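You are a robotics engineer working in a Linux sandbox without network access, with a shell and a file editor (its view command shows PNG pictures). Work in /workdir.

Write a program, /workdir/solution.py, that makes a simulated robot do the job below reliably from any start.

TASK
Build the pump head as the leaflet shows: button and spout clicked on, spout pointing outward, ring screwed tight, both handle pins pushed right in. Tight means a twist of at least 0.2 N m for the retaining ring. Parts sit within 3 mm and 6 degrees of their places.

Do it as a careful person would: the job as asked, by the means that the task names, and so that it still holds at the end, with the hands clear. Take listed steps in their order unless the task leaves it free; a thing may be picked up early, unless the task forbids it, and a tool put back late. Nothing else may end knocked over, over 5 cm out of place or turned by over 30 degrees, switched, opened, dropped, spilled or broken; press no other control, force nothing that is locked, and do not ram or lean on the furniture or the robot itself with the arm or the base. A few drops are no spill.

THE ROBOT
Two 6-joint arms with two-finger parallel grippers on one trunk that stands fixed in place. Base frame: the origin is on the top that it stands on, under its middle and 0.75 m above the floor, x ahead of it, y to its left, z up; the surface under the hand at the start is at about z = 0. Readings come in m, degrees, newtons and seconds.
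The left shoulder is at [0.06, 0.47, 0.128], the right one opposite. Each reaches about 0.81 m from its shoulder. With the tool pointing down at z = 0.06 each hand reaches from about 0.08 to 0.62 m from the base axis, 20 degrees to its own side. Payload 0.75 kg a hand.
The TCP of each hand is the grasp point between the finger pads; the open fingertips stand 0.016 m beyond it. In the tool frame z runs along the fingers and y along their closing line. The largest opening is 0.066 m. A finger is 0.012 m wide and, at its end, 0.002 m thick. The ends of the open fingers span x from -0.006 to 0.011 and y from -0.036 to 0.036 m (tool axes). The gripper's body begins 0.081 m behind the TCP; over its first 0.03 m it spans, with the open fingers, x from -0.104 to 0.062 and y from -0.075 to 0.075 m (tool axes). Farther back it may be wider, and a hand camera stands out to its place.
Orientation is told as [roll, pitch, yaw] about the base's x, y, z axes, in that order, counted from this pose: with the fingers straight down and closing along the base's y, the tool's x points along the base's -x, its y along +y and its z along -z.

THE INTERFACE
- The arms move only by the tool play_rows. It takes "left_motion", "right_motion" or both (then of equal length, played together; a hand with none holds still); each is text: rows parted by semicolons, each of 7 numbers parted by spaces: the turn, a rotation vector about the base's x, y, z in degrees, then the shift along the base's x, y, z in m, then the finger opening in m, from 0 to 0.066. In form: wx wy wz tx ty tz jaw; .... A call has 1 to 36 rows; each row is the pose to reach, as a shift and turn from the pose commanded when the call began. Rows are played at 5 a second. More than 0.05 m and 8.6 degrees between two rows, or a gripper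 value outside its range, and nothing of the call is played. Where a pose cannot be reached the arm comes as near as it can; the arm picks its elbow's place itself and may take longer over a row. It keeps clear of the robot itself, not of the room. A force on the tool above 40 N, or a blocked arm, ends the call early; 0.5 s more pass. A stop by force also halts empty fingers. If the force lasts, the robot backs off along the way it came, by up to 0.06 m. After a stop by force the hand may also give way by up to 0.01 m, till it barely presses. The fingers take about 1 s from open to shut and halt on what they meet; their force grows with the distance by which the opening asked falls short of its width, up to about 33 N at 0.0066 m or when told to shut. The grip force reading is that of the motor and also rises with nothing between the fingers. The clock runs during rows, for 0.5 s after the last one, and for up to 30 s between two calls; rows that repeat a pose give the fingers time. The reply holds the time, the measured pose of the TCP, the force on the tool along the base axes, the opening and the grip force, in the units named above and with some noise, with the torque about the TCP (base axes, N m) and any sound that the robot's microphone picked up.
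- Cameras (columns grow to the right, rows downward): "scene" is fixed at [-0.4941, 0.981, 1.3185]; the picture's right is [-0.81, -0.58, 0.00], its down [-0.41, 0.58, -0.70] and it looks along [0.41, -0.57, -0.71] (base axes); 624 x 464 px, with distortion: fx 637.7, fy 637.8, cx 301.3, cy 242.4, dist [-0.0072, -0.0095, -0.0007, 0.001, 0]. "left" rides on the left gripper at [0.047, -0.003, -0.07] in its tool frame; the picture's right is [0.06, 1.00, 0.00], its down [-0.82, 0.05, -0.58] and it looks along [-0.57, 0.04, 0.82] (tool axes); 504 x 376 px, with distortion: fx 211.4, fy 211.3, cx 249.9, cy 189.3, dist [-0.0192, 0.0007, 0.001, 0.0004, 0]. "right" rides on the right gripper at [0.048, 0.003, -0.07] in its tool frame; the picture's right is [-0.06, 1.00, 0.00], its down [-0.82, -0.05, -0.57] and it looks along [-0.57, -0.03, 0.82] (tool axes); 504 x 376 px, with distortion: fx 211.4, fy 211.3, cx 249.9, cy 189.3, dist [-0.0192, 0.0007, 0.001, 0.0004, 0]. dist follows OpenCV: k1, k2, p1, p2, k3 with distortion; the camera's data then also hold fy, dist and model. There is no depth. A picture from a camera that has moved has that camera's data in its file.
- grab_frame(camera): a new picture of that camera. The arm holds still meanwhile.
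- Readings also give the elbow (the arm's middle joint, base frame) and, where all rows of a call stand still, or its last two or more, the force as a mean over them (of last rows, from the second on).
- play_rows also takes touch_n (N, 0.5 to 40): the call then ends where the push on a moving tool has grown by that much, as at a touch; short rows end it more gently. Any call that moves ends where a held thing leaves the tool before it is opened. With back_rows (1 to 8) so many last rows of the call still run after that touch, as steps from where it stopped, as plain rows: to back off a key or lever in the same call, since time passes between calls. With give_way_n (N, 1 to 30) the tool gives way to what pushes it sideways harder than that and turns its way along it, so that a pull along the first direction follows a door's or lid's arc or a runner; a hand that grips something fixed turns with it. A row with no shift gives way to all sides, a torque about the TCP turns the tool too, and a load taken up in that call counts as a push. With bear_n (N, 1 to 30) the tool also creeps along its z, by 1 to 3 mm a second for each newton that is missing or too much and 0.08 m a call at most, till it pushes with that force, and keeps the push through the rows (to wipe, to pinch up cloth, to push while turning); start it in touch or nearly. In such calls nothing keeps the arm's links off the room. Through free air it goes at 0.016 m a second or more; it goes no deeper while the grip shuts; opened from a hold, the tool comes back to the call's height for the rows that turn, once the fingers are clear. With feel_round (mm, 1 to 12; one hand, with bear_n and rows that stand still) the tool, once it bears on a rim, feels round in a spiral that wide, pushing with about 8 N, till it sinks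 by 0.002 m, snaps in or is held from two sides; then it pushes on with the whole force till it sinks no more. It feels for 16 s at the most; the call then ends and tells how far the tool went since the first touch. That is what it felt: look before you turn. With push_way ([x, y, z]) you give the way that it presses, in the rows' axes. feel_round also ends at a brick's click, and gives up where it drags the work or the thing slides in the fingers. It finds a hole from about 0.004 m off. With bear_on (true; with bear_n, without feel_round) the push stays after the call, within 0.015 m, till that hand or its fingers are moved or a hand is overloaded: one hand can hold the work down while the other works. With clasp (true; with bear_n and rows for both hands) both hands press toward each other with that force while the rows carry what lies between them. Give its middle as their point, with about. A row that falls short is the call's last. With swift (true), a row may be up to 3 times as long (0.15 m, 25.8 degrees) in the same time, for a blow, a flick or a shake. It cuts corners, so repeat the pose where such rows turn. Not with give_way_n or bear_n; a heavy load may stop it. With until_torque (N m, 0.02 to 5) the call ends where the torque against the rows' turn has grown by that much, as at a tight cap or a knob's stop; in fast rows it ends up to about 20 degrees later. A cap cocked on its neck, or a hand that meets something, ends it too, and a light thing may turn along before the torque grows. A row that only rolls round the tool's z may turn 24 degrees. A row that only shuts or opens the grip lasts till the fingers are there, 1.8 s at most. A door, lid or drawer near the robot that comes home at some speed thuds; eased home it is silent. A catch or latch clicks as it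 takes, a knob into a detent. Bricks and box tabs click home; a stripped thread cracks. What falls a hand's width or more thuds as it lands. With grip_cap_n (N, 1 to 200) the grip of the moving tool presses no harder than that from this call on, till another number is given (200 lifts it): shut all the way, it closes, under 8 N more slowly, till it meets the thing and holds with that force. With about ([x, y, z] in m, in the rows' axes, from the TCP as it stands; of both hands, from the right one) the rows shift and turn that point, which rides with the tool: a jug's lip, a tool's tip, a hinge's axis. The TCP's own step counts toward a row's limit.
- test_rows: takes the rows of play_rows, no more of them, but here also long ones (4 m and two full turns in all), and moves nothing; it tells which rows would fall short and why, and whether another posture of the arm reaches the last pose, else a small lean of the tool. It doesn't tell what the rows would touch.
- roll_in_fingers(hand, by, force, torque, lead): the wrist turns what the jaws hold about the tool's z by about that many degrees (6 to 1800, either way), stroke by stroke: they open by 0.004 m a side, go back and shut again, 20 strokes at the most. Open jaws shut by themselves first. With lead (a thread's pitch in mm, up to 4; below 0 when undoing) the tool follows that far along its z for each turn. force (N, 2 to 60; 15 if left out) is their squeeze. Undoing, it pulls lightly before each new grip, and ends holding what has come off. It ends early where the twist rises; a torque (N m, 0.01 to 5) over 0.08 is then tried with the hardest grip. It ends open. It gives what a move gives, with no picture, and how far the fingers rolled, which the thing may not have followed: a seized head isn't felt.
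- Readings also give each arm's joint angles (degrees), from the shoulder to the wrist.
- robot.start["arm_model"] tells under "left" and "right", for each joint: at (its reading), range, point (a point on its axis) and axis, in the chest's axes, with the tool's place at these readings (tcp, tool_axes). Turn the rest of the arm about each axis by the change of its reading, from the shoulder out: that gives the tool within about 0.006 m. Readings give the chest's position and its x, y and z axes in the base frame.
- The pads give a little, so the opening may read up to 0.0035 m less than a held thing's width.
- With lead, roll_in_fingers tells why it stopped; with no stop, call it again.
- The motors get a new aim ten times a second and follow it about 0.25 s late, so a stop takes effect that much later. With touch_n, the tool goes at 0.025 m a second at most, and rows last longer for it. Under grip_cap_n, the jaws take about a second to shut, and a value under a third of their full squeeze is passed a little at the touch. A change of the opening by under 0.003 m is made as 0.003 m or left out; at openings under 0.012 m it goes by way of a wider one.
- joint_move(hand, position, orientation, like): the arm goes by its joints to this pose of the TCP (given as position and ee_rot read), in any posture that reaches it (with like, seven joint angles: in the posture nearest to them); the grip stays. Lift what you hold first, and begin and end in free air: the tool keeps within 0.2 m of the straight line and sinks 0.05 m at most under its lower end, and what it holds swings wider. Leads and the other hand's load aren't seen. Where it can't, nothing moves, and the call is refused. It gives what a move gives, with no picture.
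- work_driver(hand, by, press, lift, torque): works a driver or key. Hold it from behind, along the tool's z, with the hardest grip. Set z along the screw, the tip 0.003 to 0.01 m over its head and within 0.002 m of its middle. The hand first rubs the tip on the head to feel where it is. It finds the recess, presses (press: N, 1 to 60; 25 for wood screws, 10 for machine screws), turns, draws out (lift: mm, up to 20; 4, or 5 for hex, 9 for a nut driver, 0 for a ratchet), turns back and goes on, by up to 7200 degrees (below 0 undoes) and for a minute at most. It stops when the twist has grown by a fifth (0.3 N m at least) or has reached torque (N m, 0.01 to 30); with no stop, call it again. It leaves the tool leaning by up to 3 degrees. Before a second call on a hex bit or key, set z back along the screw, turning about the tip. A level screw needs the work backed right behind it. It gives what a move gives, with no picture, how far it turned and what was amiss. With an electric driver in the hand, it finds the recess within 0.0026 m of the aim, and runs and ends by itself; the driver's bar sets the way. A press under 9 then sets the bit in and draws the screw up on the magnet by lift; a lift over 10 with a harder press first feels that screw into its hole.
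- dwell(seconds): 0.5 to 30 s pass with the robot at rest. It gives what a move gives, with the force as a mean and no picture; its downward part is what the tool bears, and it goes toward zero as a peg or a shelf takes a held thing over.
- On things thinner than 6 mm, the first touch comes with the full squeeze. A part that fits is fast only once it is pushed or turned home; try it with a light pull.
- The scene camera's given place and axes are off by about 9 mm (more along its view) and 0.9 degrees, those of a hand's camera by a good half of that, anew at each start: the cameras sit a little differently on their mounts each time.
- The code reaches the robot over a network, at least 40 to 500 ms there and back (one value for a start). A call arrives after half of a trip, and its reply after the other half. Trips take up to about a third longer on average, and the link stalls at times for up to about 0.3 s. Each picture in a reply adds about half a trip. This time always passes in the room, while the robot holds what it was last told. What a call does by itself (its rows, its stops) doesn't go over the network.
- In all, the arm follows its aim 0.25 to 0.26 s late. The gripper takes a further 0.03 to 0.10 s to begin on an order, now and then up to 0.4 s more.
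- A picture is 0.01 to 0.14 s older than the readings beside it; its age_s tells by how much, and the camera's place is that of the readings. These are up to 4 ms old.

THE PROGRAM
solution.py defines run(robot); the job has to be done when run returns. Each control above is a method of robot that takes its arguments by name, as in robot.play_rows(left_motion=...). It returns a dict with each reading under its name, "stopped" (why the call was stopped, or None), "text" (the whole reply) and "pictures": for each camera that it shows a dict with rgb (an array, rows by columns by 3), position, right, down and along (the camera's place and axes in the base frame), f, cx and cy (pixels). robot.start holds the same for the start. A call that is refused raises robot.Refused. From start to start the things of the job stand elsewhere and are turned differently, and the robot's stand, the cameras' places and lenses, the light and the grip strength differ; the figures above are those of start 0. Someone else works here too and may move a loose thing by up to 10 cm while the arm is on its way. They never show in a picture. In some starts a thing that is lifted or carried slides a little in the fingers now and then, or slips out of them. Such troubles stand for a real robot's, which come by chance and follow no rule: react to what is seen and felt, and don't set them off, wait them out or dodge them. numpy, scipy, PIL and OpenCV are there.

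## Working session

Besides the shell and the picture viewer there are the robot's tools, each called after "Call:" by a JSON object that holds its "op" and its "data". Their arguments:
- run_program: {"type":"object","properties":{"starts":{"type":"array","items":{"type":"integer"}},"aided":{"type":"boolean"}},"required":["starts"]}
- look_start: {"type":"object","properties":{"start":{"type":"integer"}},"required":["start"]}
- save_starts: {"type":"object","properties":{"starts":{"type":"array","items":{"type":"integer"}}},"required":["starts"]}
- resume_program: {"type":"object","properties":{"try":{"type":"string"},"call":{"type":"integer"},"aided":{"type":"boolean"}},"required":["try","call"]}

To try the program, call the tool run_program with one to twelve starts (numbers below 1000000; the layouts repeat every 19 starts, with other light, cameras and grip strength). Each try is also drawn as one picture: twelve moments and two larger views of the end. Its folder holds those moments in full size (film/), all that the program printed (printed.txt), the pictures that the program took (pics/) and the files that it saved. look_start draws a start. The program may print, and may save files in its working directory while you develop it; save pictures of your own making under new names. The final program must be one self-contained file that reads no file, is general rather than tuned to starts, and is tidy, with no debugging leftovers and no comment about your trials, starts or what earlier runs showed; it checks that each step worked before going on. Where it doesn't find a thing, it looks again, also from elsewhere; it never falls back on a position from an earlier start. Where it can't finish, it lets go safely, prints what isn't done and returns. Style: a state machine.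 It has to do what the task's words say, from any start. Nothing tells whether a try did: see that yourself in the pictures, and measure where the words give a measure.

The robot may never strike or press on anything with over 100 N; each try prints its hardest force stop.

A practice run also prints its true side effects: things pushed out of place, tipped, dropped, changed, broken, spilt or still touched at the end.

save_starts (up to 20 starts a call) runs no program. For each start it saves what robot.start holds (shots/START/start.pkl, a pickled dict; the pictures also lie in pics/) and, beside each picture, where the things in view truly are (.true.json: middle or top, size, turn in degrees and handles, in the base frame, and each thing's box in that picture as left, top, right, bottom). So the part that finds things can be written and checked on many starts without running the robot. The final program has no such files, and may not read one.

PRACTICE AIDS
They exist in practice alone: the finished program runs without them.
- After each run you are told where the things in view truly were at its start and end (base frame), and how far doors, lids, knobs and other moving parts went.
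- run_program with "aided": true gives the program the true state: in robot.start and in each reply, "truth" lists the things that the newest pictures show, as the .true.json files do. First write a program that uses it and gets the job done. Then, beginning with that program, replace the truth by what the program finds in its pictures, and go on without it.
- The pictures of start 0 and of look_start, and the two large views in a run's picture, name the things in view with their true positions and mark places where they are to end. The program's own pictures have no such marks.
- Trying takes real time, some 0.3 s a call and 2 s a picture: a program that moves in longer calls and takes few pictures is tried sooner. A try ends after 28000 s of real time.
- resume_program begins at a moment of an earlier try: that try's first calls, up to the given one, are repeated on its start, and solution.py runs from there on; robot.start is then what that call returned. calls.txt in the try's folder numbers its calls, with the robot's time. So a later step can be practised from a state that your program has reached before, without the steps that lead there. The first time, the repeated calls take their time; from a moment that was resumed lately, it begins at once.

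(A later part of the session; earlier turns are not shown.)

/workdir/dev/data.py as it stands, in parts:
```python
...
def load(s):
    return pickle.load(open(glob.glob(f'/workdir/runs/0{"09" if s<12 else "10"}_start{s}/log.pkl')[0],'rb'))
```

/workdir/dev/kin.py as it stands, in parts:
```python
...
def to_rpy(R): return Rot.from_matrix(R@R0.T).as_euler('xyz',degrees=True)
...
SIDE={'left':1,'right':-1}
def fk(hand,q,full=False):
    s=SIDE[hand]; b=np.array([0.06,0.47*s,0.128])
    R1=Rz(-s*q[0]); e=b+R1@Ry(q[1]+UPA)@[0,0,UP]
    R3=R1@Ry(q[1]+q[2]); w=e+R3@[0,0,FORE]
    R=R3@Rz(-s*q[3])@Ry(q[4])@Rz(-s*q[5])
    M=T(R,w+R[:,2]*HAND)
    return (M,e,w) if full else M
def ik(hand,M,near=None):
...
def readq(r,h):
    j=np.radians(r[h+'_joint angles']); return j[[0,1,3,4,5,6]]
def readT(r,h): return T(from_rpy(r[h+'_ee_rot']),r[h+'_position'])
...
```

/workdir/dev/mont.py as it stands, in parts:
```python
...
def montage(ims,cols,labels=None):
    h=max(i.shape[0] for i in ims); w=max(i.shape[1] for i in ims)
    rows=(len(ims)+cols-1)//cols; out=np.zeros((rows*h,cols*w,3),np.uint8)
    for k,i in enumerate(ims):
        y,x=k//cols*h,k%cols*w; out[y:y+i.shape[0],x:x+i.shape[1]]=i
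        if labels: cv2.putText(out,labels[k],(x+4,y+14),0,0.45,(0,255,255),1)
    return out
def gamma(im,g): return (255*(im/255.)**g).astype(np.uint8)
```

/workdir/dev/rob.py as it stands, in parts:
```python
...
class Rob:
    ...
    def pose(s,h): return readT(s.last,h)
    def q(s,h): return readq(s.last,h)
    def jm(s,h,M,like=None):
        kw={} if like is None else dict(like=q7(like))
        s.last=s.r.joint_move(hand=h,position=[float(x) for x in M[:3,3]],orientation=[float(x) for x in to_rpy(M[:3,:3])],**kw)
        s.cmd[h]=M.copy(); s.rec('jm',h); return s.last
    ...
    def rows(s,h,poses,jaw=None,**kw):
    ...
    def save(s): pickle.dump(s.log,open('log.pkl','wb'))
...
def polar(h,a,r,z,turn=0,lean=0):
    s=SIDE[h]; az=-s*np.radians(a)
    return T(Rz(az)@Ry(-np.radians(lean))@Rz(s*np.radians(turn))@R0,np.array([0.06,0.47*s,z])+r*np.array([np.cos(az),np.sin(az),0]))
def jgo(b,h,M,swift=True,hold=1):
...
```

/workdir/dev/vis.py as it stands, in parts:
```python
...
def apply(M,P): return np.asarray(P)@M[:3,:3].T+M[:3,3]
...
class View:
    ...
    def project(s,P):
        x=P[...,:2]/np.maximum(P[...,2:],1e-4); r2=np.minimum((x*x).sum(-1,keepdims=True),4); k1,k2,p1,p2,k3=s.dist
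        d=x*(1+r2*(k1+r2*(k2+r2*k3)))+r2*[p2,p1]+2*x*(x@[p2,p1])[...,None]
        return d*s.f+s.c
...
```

View /workdir/v/a.png

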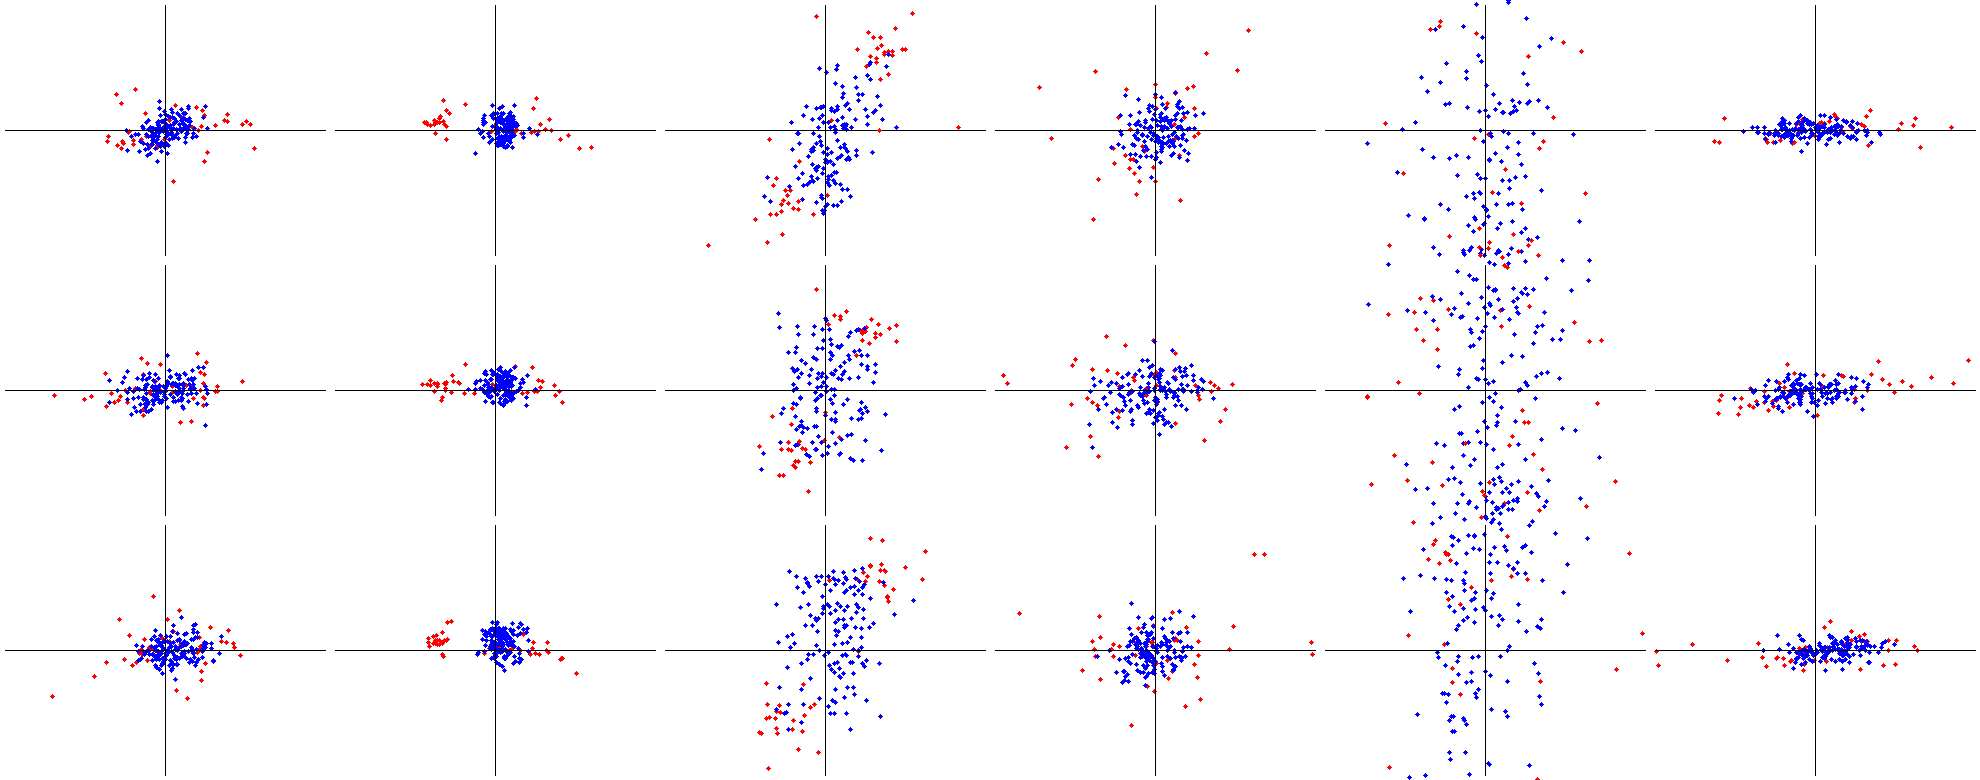

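```bash
cd /workdir; cat > solution.py <<'EOF'
import sys,time; sys.path.insert(0,'/workdir/dev')
from rob import *
np.set_printoptions(precision=2,suppress=True,linewidth=220)
def run(robot):
    b=Rob(robot)
    park=lambda h:polar(h,5,0.24,0.24)
    for h in SIDE: b.jm(h,park(h),ik(h,park(h)))
    h='left'
    def go(Q,tag,**k):
        b.rows(h,[fk(h,q) for q in Q]); b.log[-1].update(tag=tag,Q=np.array(Q),**k); return ik(h,b.pose(h),b.q(h))
    d=np.radians([2,3.5,-3,2,2,2])
    M=polar(h,63,0.48,0.14); jgo(b,h,M,False); q=ik(h,M,b.q(h))
    for i in range(6):
        go([q+d*0.5,q+d,q+d],'away'); print(np.degrees(go([q+d*k for k in (0.75,0.5,0.25,0,0)],'edge')-q))
    c=q.copy()
    for j,st in ((0,0.04),(4,0.06),(3,0.06),(2,0.08),(1,0.08)):
        out=[]
        for k in range(22):
            c[j]-=np.sign(d[j])*np.radians(st); out.append(go([c.copy()],'step',j=j))
        out=np.degrees(np.array(out)-out[0]); print(j+1,st,out[:,j],'others',np.abs(out).max(0))
    b.save()
EOF
```

```text
(no output)
```

Call:
{"op": "run_program", "data": {"starts": [2], "aided": true}}

```text
start 2: the program ran to its end; ended at 111 s after 125 calls; force stops 0; side effects: none; picture: runs/013_start2/film.png
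truly, at the start (base frame, m): pump housing middle [0.272, 0.025, 0.027], turned 107.0 degrees; air valve middle [0.453, -0.009, 0.017], turned 157.0 degrees; pump spring middle [0.405, -0.001, 0.017], turned -123.0 degrees; pump bellows middle [0.451, -0.103, 0.023], turned -85.0 degrees; carrying handle middle [0.326, -0.176, 0.008], turned -87.0 degrees; handle pin middle [0.366, 0.246, 0.016], turned 93.0 degrees; handle pin middle [0.366, 0.171, 0.016], turned 93.0 degrees; pump button middle [0.125, -0.08, 0.009], turned 162.0 degrees; retaining ring middle [0.301, -0.355, 0.01], turned 133.0 degrees; pouring spout middle [0.316, 0.365, 0.007], turned -5.0 degrees; leaflet middle [0.611, 0.04, 0.133], turned -90.0 degrees
truly, at the end (base frame, m): pump housing middle [0.272, 0.025, 0.027], turned 107.0 degrees; air valve middle [0.453, -0.009, 0.017], turned 157.0 degrees; pump spring middle [0.405, -0.001, 0.017], turned -123.0 degrees; pump bellows middle [0.451, -0.103, 0.023], turned -85.0 degrees; carrying handle middle [0.326, -0.176, 0.008], turned -87.0 degrees; handle pin middle [0.366, 0.246, 0.016], turned 93.0 degrees; handle pin middle [0.366, 0.171, 0.016], turned 93.0 degrees; pump button middle [0.125, -0.08, 0.009], turned 162.0 degrees; retaining ring middle [0.301, -0.355, 0.01], turned 133.0 degrees; pouring spout middle [0.316, 0.365, 0.007], turned -5.0 degrees; leaflet middle [0.611, 0.04, 0.133], turned -90.0 degrees
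[0.05 2.5  0.07 0.21 0.22 0.23]
[0.17 2.49 0.14 0.12 0.27 0.36]
[ 0.08  2.58 -0.    0.02  0.12  0.38]
[ 0.09  2.89 -0.56 -0.    0.47 -0.01]
[ 0.22  2.64 -0.18  0.01  0.33  0.12]
[ 0.11  2.75 -0.44  0.12  0.48  0.4 ]
1 0.04 [ 0.   -0.01 -0.04 -0.12 -0.13 -0.23 -0.29 -0.35 -0.35 -0.37 -0.38 -0.47 -0.48 -0.49 -0.6  -0.57 -0.66 -0.75 -0.76 -0.84 -0.85 -0.92] others [0.92 0.54 0.73 0.22 0.49 0.61]
5 0.06 [ 0.    0.02 -0.1  -0.08 -0.1  -0.18 -0.3  -0.27 -0.39 -0.5  -0.47 -0.56 -0.56 -0.68 -0.64 -0.73 -0.68 -1.22 -1.38 -1.33 -1.31 -1.28] others [0.12 0.41 0.28 0.19 1.38 0.28]
4 0.06 [ 0.    0.    0.    0.    0.   -0.3  -0.3  -0.3  -0.3  -0.3  -0.3  -0.3  -0.6  -0.61 -0.61 -0.61 -0.61 -0.91 -1.01 -1.01 -1.01 -1.01] others [0.04 0.22 0.3  1.01 0.21 0.1 ]
3 0.08 [0.   0.   0.03 0.16 0.42 0.46 0.43 0.81 0.86 0.9  1.06 1.09 1.2  1.34 1.43 1.33 1.42 1.42 1.5  1.75 1.81 1.94] others [0.06 0.3  1.94 0.2  0.66 0.1 ]
2 0.08 [ 0.    0.03  0.01  0.01 -0.   -0.05 -0.08 -0.08 -0.07 -0.13 -0.06 -0.13 -0.14 -0.17 -0.21 -0.27 -0.32 -0.36 -0.44 -0.41 -0.49 -0.48] others [0.04 0.49 0.14 0.21 0.46 0.05]
```

```bash
cd /workdir/dev; cat > fric5.py <<'EOF'
import sys; sys.path.insert(0,'/workdir/dev')
from rob import *
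np.set_printoptions(precision=2,suppress=True,linewidth=220)
L=pickle.load(open(f'/workdir/runs/013_start2/log.pkl','rb')); h='left'
for j in (0,4,3):
  print('joint',j+1)
  for e in L:
    if e.get('j')!=j: continue
    M=readT(e['read'],h); q=ik(h,M,readq(e['read'],h)); C=e['cmd'][h]
    print(np.degrees(q-e['Q'][-1]),'cmd',C[:3,3]*1000,to_rpy(C[:3,:3]),'read',M[:3,3]*1000,e['read']['left_ee_rot'],e['read']['left_joint angles'])
EOF
python3 fric5.py
```

```text
joint 1
[ 0.15  2.73 -0.42  0.12  0.49  0.39] cmd [278.21  42.47 140.  ] [  0.     0.   -62.96] read [276.8  41.6 119.3] [-0.1, 2.8, -62.7] [63.1, 28.0, 0.0, 70.8, 0.1, 84.0, 0.3]
[ 0.18  2.71 -0.4   0.12  0.49  0.39] cmd [278.51  42.62 140.  ] [  0.     0.   -62.92] read [276.8  41.7 119.4] [-0.1, 2.8, -62.7] [63.1, 28.0, 0.0, 70.8, 0.1, 84.0, 0.3]
[ 0.19  2.64 -0.18  0.12  0.33  0.35] cmd [278.81  42.77 140.  ] [  0.     0.   -62.88] read [276.9  42.2 118.8] [-0.1, 2.8, -62.7] [63.1, 27.9, 0.0, 71.0, 0.1, 83.9, 0.3]
[ 0.15  2.61 -0.13  0.11  0.32  0.28] cmd [279.11  42.93 140.  ] [  0.     0.   -62.84] read [277.4  42.6 118.8] [-0.1, 2.8, -62.7] [63.0, 27.9, 0.0, 71.1, 0.1, 83.9, 0.2]
[ 0.18  2.62 -0.16  0.11  0.34  0.27] cmd [279.41  43.08 140.  ] [  0.    0.  -62.8] read [277.5  42.6 118.9] [-0.1, 2.8, -62.7] [63.0, 27.9, 0.0, 71.1, 0.1, 83.8, 0.2]
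[ 0.12  2.58 -0.17  0.11  0.39  0.17] cmd [279.7   43.23 140.  ] [  0.     0.   -62.76] read [278.2  43.1 119.3] [-0.1, 2.8, -62.7] [62.9, 27.9, 0.0, 71.1, 0.1, 83.8, 0.1]
[ 0.09  2.57 -0.19  0.11  0.42  0.1 ] cmd [280.    43.39 140.  ] [  0.     0.   -62.72] read [278.7  43.4 119.5] [-0.1, 2.8, -62.7] [62.8, 27.8, 0.0, 71.2, 0.1, 83.8, 0.0]
[0.08 2.44 0.08 0.1  0.18 0.04] cmd [280.3   43.54 140.  ] [  0.     0.   -62.68] read [279.   43.9 119.2] [-0.1, 2.7, -62.7] [62.8, 27.8, 0.0, 71.2, 0.1, 83.8, 0.0]
[0.12 2.43 0.06 0.1  0.21 0.04] cmd [280.6   43.69 140.  ] [  0.     0.   -62.64] read [279.   43.9 119.4] [-0.1, 2.7, -62.7] [62.8, 27.8, 0.0, 71.2, 0.1, 83.8, 0.0]
[0.14 2.42 0.06 0.1  0.23 0.03] cmd [280.9   43.85 140.  ] [  0.    0.  -62.6] read [279.1  44.  119.5] [-0.1, 2.7, -62.7] [62.7, 27.8, 0.0, 71.2, 0.1, 83.8, 0.0]
[0.16 2.36 0.17 0.1  0.17 0.01] cmd [281.19  44.   140.  ] [  0.     0.   -62.56] read [279.1  44.3 119.4] [-0.1, 2.7, -62.7] [62.7, 27.7, 0.0, 71.2, 0.1, 83.8, 0.0]
[ 0.11  2.44 -0.    0.1   0.36 -0.08] cmd [281.49  44.16 140.  ] [  0.     0.   -62.52] read [279.8  44.6 119.6] [-0.1, 2.8, -62.7] [62.6, 27.7, 0.0, 71.3, 0.1, 83.8, -0.1]
[ 0.15  2.34  0.14  0.1   0.22 -0.08] cmd [281.79  44.31 140.  ] [  0.     0.   -62.48] read [279.8  44.7 119.7] [-0.1, 2.7, -62.7] [62.6, 27.7, 0.0, 71.3, 0.1, 83.8, -0.1]
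[ 0.18  2.35  0.11  0.1   0.24 -0.09] cmd [282.09  44.47 140.  ] [  0.     0.   -62.44] read [279.9  44.7 119.8] [-0.1, 2.7, -62.7] [62.6, 27.7, 0.0, 71.3, 0.1, 83.8, -0.1]
[ 0.11  2.38  0.03  0.09  0.3  -0.2 ] cmd [282.38  44.62 140.  ] [  0.    0.  -62.4] read [280.8  45.  120. ] [-0.1, 2.7, -62.7] [62.5, 27.6, 0.0, 71.3, 0.1, 83.8, -0.3]
[ 0.17  2.36  0.09 -0.1   0.15  0.05] cmd [282.68  44.78 140.  ] [  0.     0.   -62.36] read [281.3  45.  119.8] [0.1, 2.6, -62.5] [62.5, 27.6, 0.0, 71.4, -0.1, 83.6, 0.0]
[0.13 2.35 0.09 0.   0.16 0.05] cmd [282.98  44.93 140.  ] [  0.     0.   -62.32] read [281.6  45.2 119.9] [0.0, 2.6, -62.4] [62.4, 27.6, 0.0, 71.4, 0.0, 83.6, -0.1]
[ 0.07  2.21  0.29 -0.   -0.   -0.04] cmd [283.27  45.09 140.  ] [  0.     0.   -62.28] read [282.2  45.8 120. ] [0.0, 2.5, -62.4] [62.4, 27.6, 0.0, 71.4, 0.0, 83.6, -0.1]
[ 0.11  2.19  0.31 -0.    0.   -0.05] cmd [283.57  45.24 140.  ] [  0.     0.   -62.24] read [282.2  45.9 120.1] [0.0, 2.5, -62.4] [62.4, 27.6, 0.0, 71.4, 0.0, 83.6, -0.1]
[ 0.07  2.26  0.24 -0.01  0.1  -0.13] cmd [283.87  45.4  140.  ] [  0.    0.  -62.2] read [282.8  46.3 119.9] [0.0, 2.6, -62.4] [62.3, 27.5, 0.0, 71.5, 0.0, 83.6, -0.2]
[ 0.1   2.23  0.26 -0.01  0.11 -0.14] cmd [284.16  45.56 140.  ] [  0.     0.   -62.16] read [282.8  46.4 120. ] [0.0, 2.6, -62.4] [62.2, 27.5, 0.0, 71.5, 0.0, 83.6, -0.2]
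[ 0.07  2.21  0.3  -0.01  0.09 -0.21] cmd [284.46  45.71 140.  ] [  0.     0.   -62.12] read [283.3  46.8 120. ] [0.0, 2.6, -62.4] [62.2, 27.5, 0.0, 71.6, 0.0, 83.6, -0.3]
joint 5
[ 0.04  2.18  0.35 -0.01  0.13 -0.23] cmd [284.56  45.53 140.  ] [  0.    -0.06 -62.12] read [283.4  47.  120. ] [0.0, 2.6, -62.4] [62.2, 27.5, 0.0, 71.6, 0.0, 83.6, -0.3]
[ 0.04  2.18  0.33 -0.01  0.21 -0.23] cmd [284.65  45.34 140.  ] [  0.    -0.12 -62.12] read [283.4  47.  120.1] [0.0, 2.6, -62.4] [62.2, 27.4, 0.0, 71.6, 0.0, 83.6, -0.3]
[ 0.03  2.09  0.44 -0.01  0.15 -0.25] cmd [284.75  45.16 140.  ] [  0.    -0.18 -62.12] read [283.5  47.1 120.3] [0.0, 2.5, -62.4] [62.2, 27.4, 0.0, 71.6, 0.0, 83.6, -0.3]
[ 0.    2.08  0.42 -0.01  0.23 -0.28] cmd [284.85  44.97 140.  ] [  0.    -0.24 -62.12] read [283.7  47.2 120.4] [0.0, 2.5, -62.4] [62.1, 27.4, 0.0, 71.6, 0.0, 83.6, -0.4]
[-0.01  2.06  0.36 -0.1   0.28 -0.07] cmd [284.95  44.79 140.  ] [ -0.    -0.3  -62.12] read [284.2  47.1 120.9] [0.1, 2.4, -62.2] [62.1, 27.4, 0.0, 71.6, -0.1, 83.5, -0.1]
[-0.02  2.05  0.36  0.    0.25  0.  ] cmd [285.04  44.61 140.  ] [  0.    -0.36 -62.12] read [284.1  46.7 121. ] [0.0, 2.3, -62.1] [62.1, 27.3, 0.0, 71.6, 0.0, 83.4, 0.0]
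[-0.03  1.98  0.45 -0.    0.19 -0.01] cmd [285.14  44.42 140.01] [ -0.    -0.42 -62.12] read [284.2  46.7 121.1] [0.0, 2.2, -62.1] [62.1, 27.3, 0.0, 71.6, 0.0, 83.3, 0.0]
[-0.03  1.97  0.42 -0.    0.28 -0.01] cmd [285.24  44.24 140.01] [  0.    -0.48 -62.12] read [284.2  46.7 121.3] [0.0, 2.2, -62.1] [62.1, 27.3, 0.0, 71.6, 0.0, 83.3, 0.0]
[-0.02  2.03  0.29 -0.2   0.22  0.03] cmd [285.34  44.05 140.01] [  0.    -0.54 -62.12] read [285.2  46.1 121.5] [0.2, 2.0, -62.1] [62.1, 27.3, 0.0, 71.6, -0.2, 83.1, 0.0]
[-0.06  1.96  0.36 -0.    0.18 -0.04] cmd [285.44  43.87 140.01] [  0.    -0.6  -62.12] read [284.9  45.9 121.7] [0.0, 1.9, -62.1] [62.1, 27.3, 0.0, 71.6, 0.0, 83.1, 0.0]
[-0.07  1.96  0.33 -0.    0.26 -0.05] cmd [285.53  43.68 140.01] [  0.    -0.66 -62.12] read [285.   45.9 121.8] [0.0, 1.9, -62.1] [62.1, 27.2, 0.0, 71.6, 0.0, 83.1, 0.0]
[-0.06  1.95  0.33 -0.    0.24 -0.04] cmd [285.63  43.5  140.02] [  0.    -0.72 -62.12] read [285.1  45.6 121.9] [0.0, 1.8, -62.1] [62.1, 27.2, 0.0, 71.6, 0.0, 83.0, 0.0]
[-0.05  1.94  0.35 -0.    0.29 -0.03] cmd [285.73  43.31 140.02] [  0.    -0.78 -62.12] read [285.   45.6 121.9] [0.0, 1.8, -62.1] [62.1, 27.2, 0.0, 71.6, 0.0, 83.0, 0.0]
[-0.05  1.86  0.44 -0.    0.24 -0.03] cmd [285.83  43.13 140.02] [  0.    -0.84 -62.12] read [285.   45.6 122.1] [0.0, 1.7, -62.1] [62.1, 27.2, 0.0, 71.6, 0.0, 83.0, 0.0]
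[-0.06  1.87  0.4  -0.    0.34 -0.04] cmd [285.93  42.94 140.02] [  0.    -0.9  -62.12] read [285.1  45.6 122.3] [0.0, 1.7, -62.1] [62.1, 27.2, 0.0, 71.6, 0.0, 83.0, 0.0]
[-0.07  1.87  0.38  0.1   0.31  0.04] cmd [286.02  42.76 140.03] [  0.    -0.96 -62.12] read [285.   45.1 122.3] [-0.1, 1.6, -62.0] [62.1, 27.2, 0.0, 71.6, 0.1, 82.9, 0.0]
[-0.06  1.89  0.32  0.1   0.41  0.05] cmd [286.12  42.57 140.03] [  0.    -1.02 -62.12] read [285.   45.  122.5] [-0.1, 1.6, -62.0] [62.1, 27.2, 0.0, 71.6, 0.1, 82.9, 0.0]
[-0.07  1.87  0.47 -0.1  -0.06 -0.04] cmd [286.22  42.39 140.04] [  0.    -1.08 -62.12] read [286.3  44.3 121.8] [0.1, 1.2, -62.1] [62.1, 27.1, 0.0, 71.7, -0.1, 82.3, 0.0]
[-0.08  1.78  0.62 -0.1  -0.16 -0.04] cmd [286.32  42.2  140.04] [  0.    -1.14 -62.12] read [286.3  44.4 121.8] [0.1, 1.1, -62.1] [62.1, 27.1, 0.0, 71.7, -0.1, 82.3, 0.0]
[-0.07  1.79  0.56 -0.1  -0.06 -0.04] cmd [286.41  42.02 140.04] [  0.    -1.2  -62.12] read [286.3  44.3 122. ] [0.1, 1.1, -62.1] [62.1, 27.1, 0.0, 71.7, -0.1, 82.3, 0.0]
[-0.07  1.79  0.55 -0.1   0.02 -0.04] cmd [286.51  41.83 140.05] [  0.    -1.26 -62.12] read [286.3  44.3 122.1] [0.1, 1.1, -62.1] [62.1, 27.1, 0.0, 71.7, -0.1, 82.3, 0.0]
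[-0.06  1.77  0.54 -0.1   0.11 -0.03] cmd [286.61  41.65 140.05] [  0.    -1.32 -62.12] read [286.2  44.3 122.3] [0.1, 1.1, -62.1] [62.1, 27.1, 0.0, 71.7, -0.1, 82.3, 0.0]
joint 4
[-0.06  1.77  0.51 -0.04  0.14 -0.03] cmd [286.79  41.74 140.05] [  0.06  -1.32 -62.13] read [286.2  44.3 122.5] [0.1, 1.1, -62.1] [62.1, 27.1, 0.0, 71.7, -0.1, 82.3, 0.0]
[-0.06  1.76  0.5   0.02  0.16 -0.03] cmd [286.98  41.84 140.05] [  0.12  -1.32 -62.14] read [286.2  44.3 122.6] [0.1, 1.1, -62.1] [62.1, 27.0, 0.0, 71.7, -0.1, 82.3, 0.0]
[-0.06  1.7   0.57  0.08  0.04 -0.02] cmd [287.16  41.94 140.05] [  0.18  -1.32 -62.14] read [286.2  44.2 122.7] [0.1, 1.0, -62.1] [62.1, 27.0, 0.0, 71.7, -0.1, 82.3, 0.0]
[-0.06  1.68  0.58  0.14  0.07 -0.03] cmd [287.34  42.04 140.05] [  0.24  -1.32 -62.15] read [286.2  44.3 122.9] [0.1, 1.0, -62.1] [62.1, 27.0, 0.0, 71.7, -0.1, 82.3, 0.0]
[-0.03  1.69  0.53  0.2   0.09  0.  ] cmd [287.53  42.13 140.06] [  0.3   -1.32 -62.16] read [286.   44.1 123. ] [0.1, 1.0, -62.1] [62.1, 27.0, 0.0, 71.7, -0.1, 82.3, 0.0]
[-0.03  1.66  0.52 -0.04  0.15  0.04] cmd [287.71  42.23 140.06] [  0.36  -1.32 -62.17] read [286.9  44.7 123.4] [0.4, 1.0, -62.1] [62.1, 27.0, 0.0, 71.7, -0.4, 82.4, 0.0]
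[-0.03  1.65  0.49  0.02  0.18  0.04] cmd [287.89  42.33 140.06] [  0.42  -1.32 -62.18] read [286.9  44.7 123.6] [0.4, 1.0, -62.1] [62.1, 27.0, 0.0, 71.7, -0.4, 82.3, 0.0]
[-0.04  1.6   0.53  0.08  0.09  0.04] cmd [288.07  42.42 140.06] [  0.48  -1.32 -62.19] read [287.   44.6 123.8] [0.4, 0.9, -62.1] [62.1, 27.0, 0.0, 71.7, -0.4, 82.3, 0.0]
[-0.04  1.7   0.39  0.14  0.13  0.04] cmd [288.26  42.52 140.06] [  0.54  -1.32 -62.19] read [287.2  44.2 123.7] [0.4, 0.9, -62.1] [62.1, 27.0, 0.0, 71.6, -0.4, 82.3, 0.0]
[-0.05  1.7   0.36  0.2   0.16  0.03] cmd [288.44  42.62 140.06] [  0.6   -1.32 -62.2 ] read [287.3  44.2 123.8] [0.4, 0.9, -62.1] [62.1, 26.9, 0.0, 71.6, -0.4, 82.3, 0.0]
[-0.06  1.71  0.32  0.26  0.2   0.02] cmd [288.62  42.71 140.07] [  0.66  -1.32 -62.21] read [287.4  44.2 124. ] [0.4, 0.9, -62.1] [62.1, 26.9, 0.0, 71.6, -0.4, 82.3, 0.0]
[-0.06  1.63  0.42  0.32  0.07  0.02] cmd [288.81  42.81 140.07] [  0.72  -1.32 -62.22] read [287.4  44.2 124.1] [0.4, 0.8, -62.1] [62.1, 26.9, 0.0, 71.6, -0.4, 82.3, 0.0]
[-0.04  1.61  0.33  0.07  0.17  0.07] cmd [288.99  42.91 140.07] [  0.78  -1.32 -62.23] read [288.2  44.6 124.7] [0.7, 0.8, -62.1] [62.1, 26.9, 0.0, 71.6, -0.7, 82.3, 0.0]
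[-0.05  1.57  0.39  0.13 -0.04  0.07] cmd [289.17  43.   140.07] [  0.83  -1.32 -62.23] read [288.5  44.2 124.8] [0.7, 0.6, -62.1] [62.1, 26.9, 0.0, 71.6, -0.7, 82.2, 0.0]
[-0.04  1.59  0.36  0.19 -0.02  0.07] cmd [289.36  43.1  140.08] [  0.89  -1.32 -62.24] read [288.5  44.1 124.8] [0.7, 0.6, -62.1] [62.1, 26.9, 0.0, 71.6, -0.7, 82.1, 0.0]
[-0.05  1.57  0.4   0.25 -0.05  0.07] cmd [289.54  43.19 140.08] [  0.95  -1.32 -62.25] read [288.5  44.2 124.7] [0.7, 0.6, -62.1] [62.1, 26.9, 0.0, 71.6, -0.7, 82.1, 0.0]
[-0.06  1.55  0.43  0.31 -0.07  0.06] cmd [289.72  43.29 140.08] [  1.01  -1.32 -62.26] read [288.5  44.3 124.7] [0.7, 0.6, -62.1] [62.1, 26.9, 0.0, 71.7, -0.7, 82.1, 0.0]
[-0.1   1.57  0.37  0.07  0.18 -0.05] cmd [289.91  43.39 140.09] [  1.07  -1.32 -62.27] read [289.5  45.5 124.9] [1.0, 0.8, -62.2] [62.1, 26.8, 0.0, 71.7, -1.1, 82.3, 0.0]
[-0.09  1.54  0.38  0.03  0.2  -0.02] cmd [290.09  43.48 140.09] [  1.13  -1.32 -62.28] read [289.7  45.7 125.1] [1.1, 0.8, -62.2] [62.1, 26.8, 0.0, 71.6, -1.1, 82.4, 0.0]
[-0.09  1.56  0.32  0.09  0.25 -0.02] cmd [290.27  43.58 140.1 ] [  1.19  -1.32 -62.28] read [289.7  45.6 125.3] [1.1, 0.8, -62.2] [62.1, 26.8, 0.0, 71.6, -1.1, 82.4, 0.0]
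[-0.1   1.56  0.29  0.15  0.27 -0.03] cmd [290.46  43.68 140.1 ] [  1.25  -1.32 -62.29] read [289.8  45.6 125.4] [1.1, 0.8, -62.2] [62.1, 26.8, 0.0, 71.6, -1.1, 82.4, 0.0]
[-0.07  1.61  0.21  0.21  0.3  -0.  ] cmd [290.64  43.77 140.11] [  1.31  -1.32 -62.3 ] read [289.7  45.3 125.4] [1.1, 0.8, -62.2] [62.1, 26.8, 0.0, 71.6, -1.1, 82.4, 0.0]
```

```bash
cd /workdir/dev
cat > crops.py <<'EOF'
import sys; sys.path.insert(0,'/workdir/dev')
from rob import *; from data import *; from mont import *
def crops(name,starts,half=45,z=4):
    out=[]
    for s in starts:
        for e in load(s):
            if e['kind']!='pic' or not e['name'].startswith(name): continue
            for t in e['truth']:
                if t['name']==name and 'box' in t:
                    b=t['box']; c=np.array([(b[0]+b[2])//2,(b[1]+b[3])//2])
                    if abs(c[0]-252)>90 or c[1]<50 or c[1]>300: continue
                    im=cv2.getRectSubPix(e['pic']['rgb'][:,:,::-1].copy(),(2*half,2*half),(float(c[0]),float(c[1])))
                    out.append((cv2.Laplacian(cv2.GaussianBlur(im,(0,0),0.8),cv2.CV_32F).std(),s,e['name'][-1],cv2.resize(gamma(im,0.75),None,fx=z,fy=z,interpolation=cv2.INTER_CUBIC)))
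    return sorted(out,key=lambda o:-o[0])
if __name__=='__main__':
    ims=[];lab=[]
    for name,half,z in (('pump button',54,3),('pump spring',40,4),('handle pin',54,3),('pouring spout',54,3)):
        for sc,s,k,im in crops(name,range(19),half,z)[:6]: ims.append(im); lab.append(f'{s}/{k}')
    cv2.imwrite('/workdir/v/a.png',montage(ims,6,lab))
EOF
python3 crops.py
```

```text
Traceback (most recent call last):
  File "/workdir/dev/crops.py", line 19, in <module>
    cv2.imwrite('/workdir/v/a.png',montage(ims,6,lab))
                                   ~~~~~~~^^^^^^^^^^^
  File "/workdir/dev/mont.py", line 3, in montage
    h=max(i.shape[0] for i in ims); w=max(i.shape[1] for i in ims)
ValueError: max() iterable argument is empty
```

View /workdir/v/a.png

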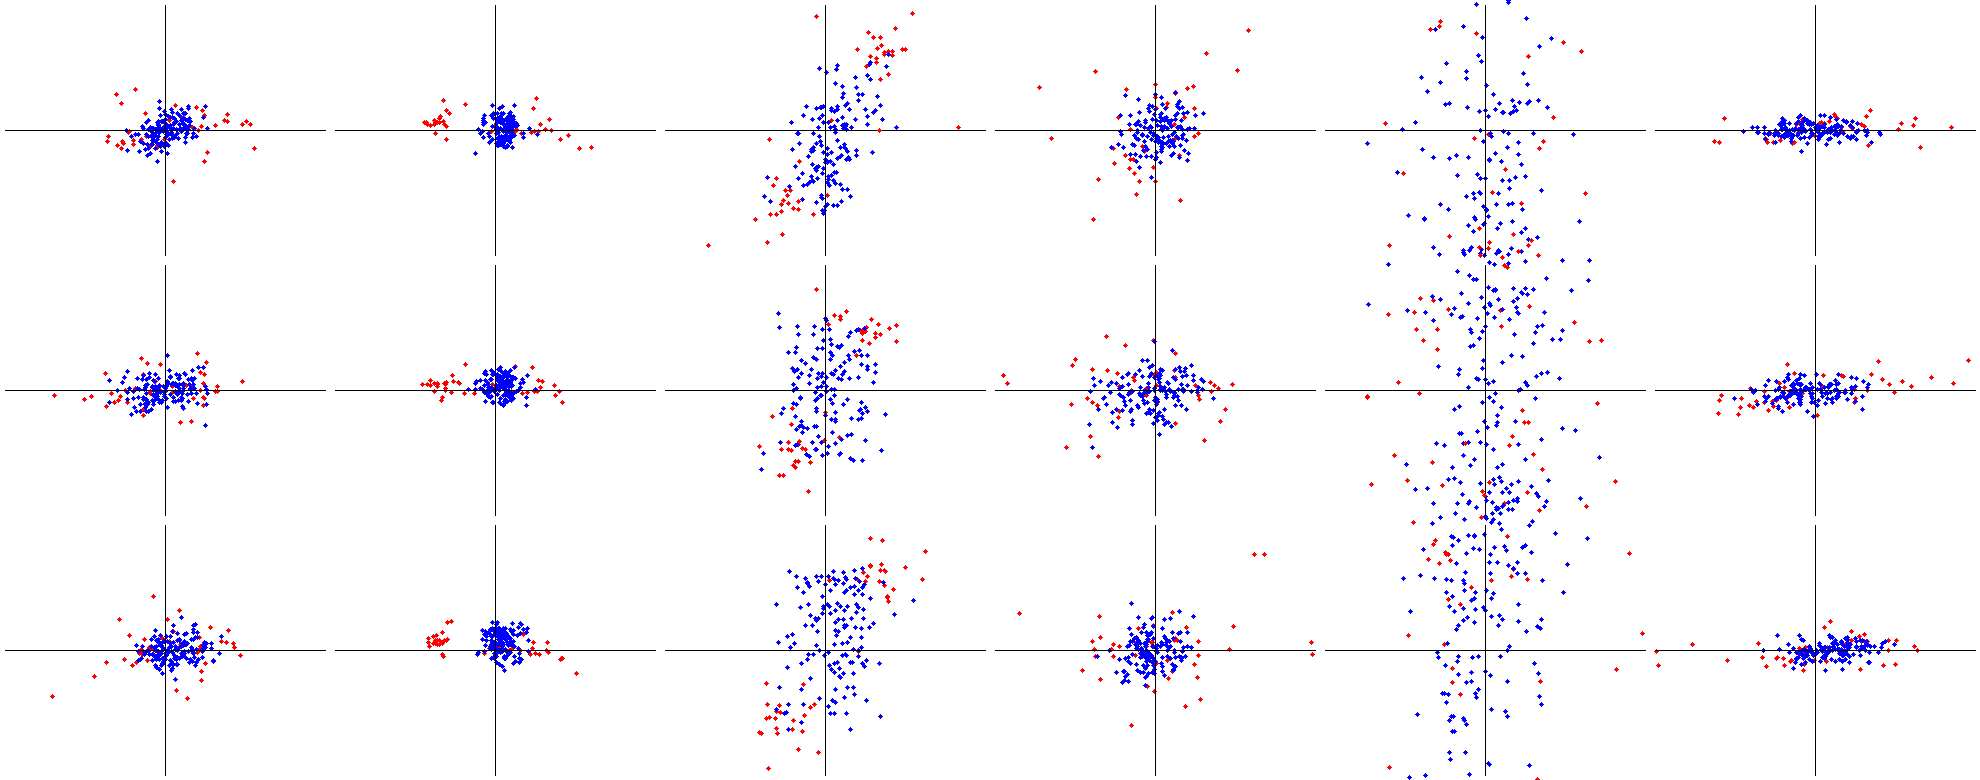

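```bash
cd /workdir/dev; python3 - <<'EOF'
s=open('crops.py').read()
s=s.replace("from mont import *","from mont import *; from vis import *").replace(" and 'box' in t:",":").replace("b=t['box']; c=np.array([(b[0]+b[2])//2,(b[1]+b[3])//2])","v=View(e['pic']); c=v.project(apply(inv(v.read),t['centre']))")
open('crops.py','w').write(s)
EOF
python3 crops.py
```

```text
(no output)
```

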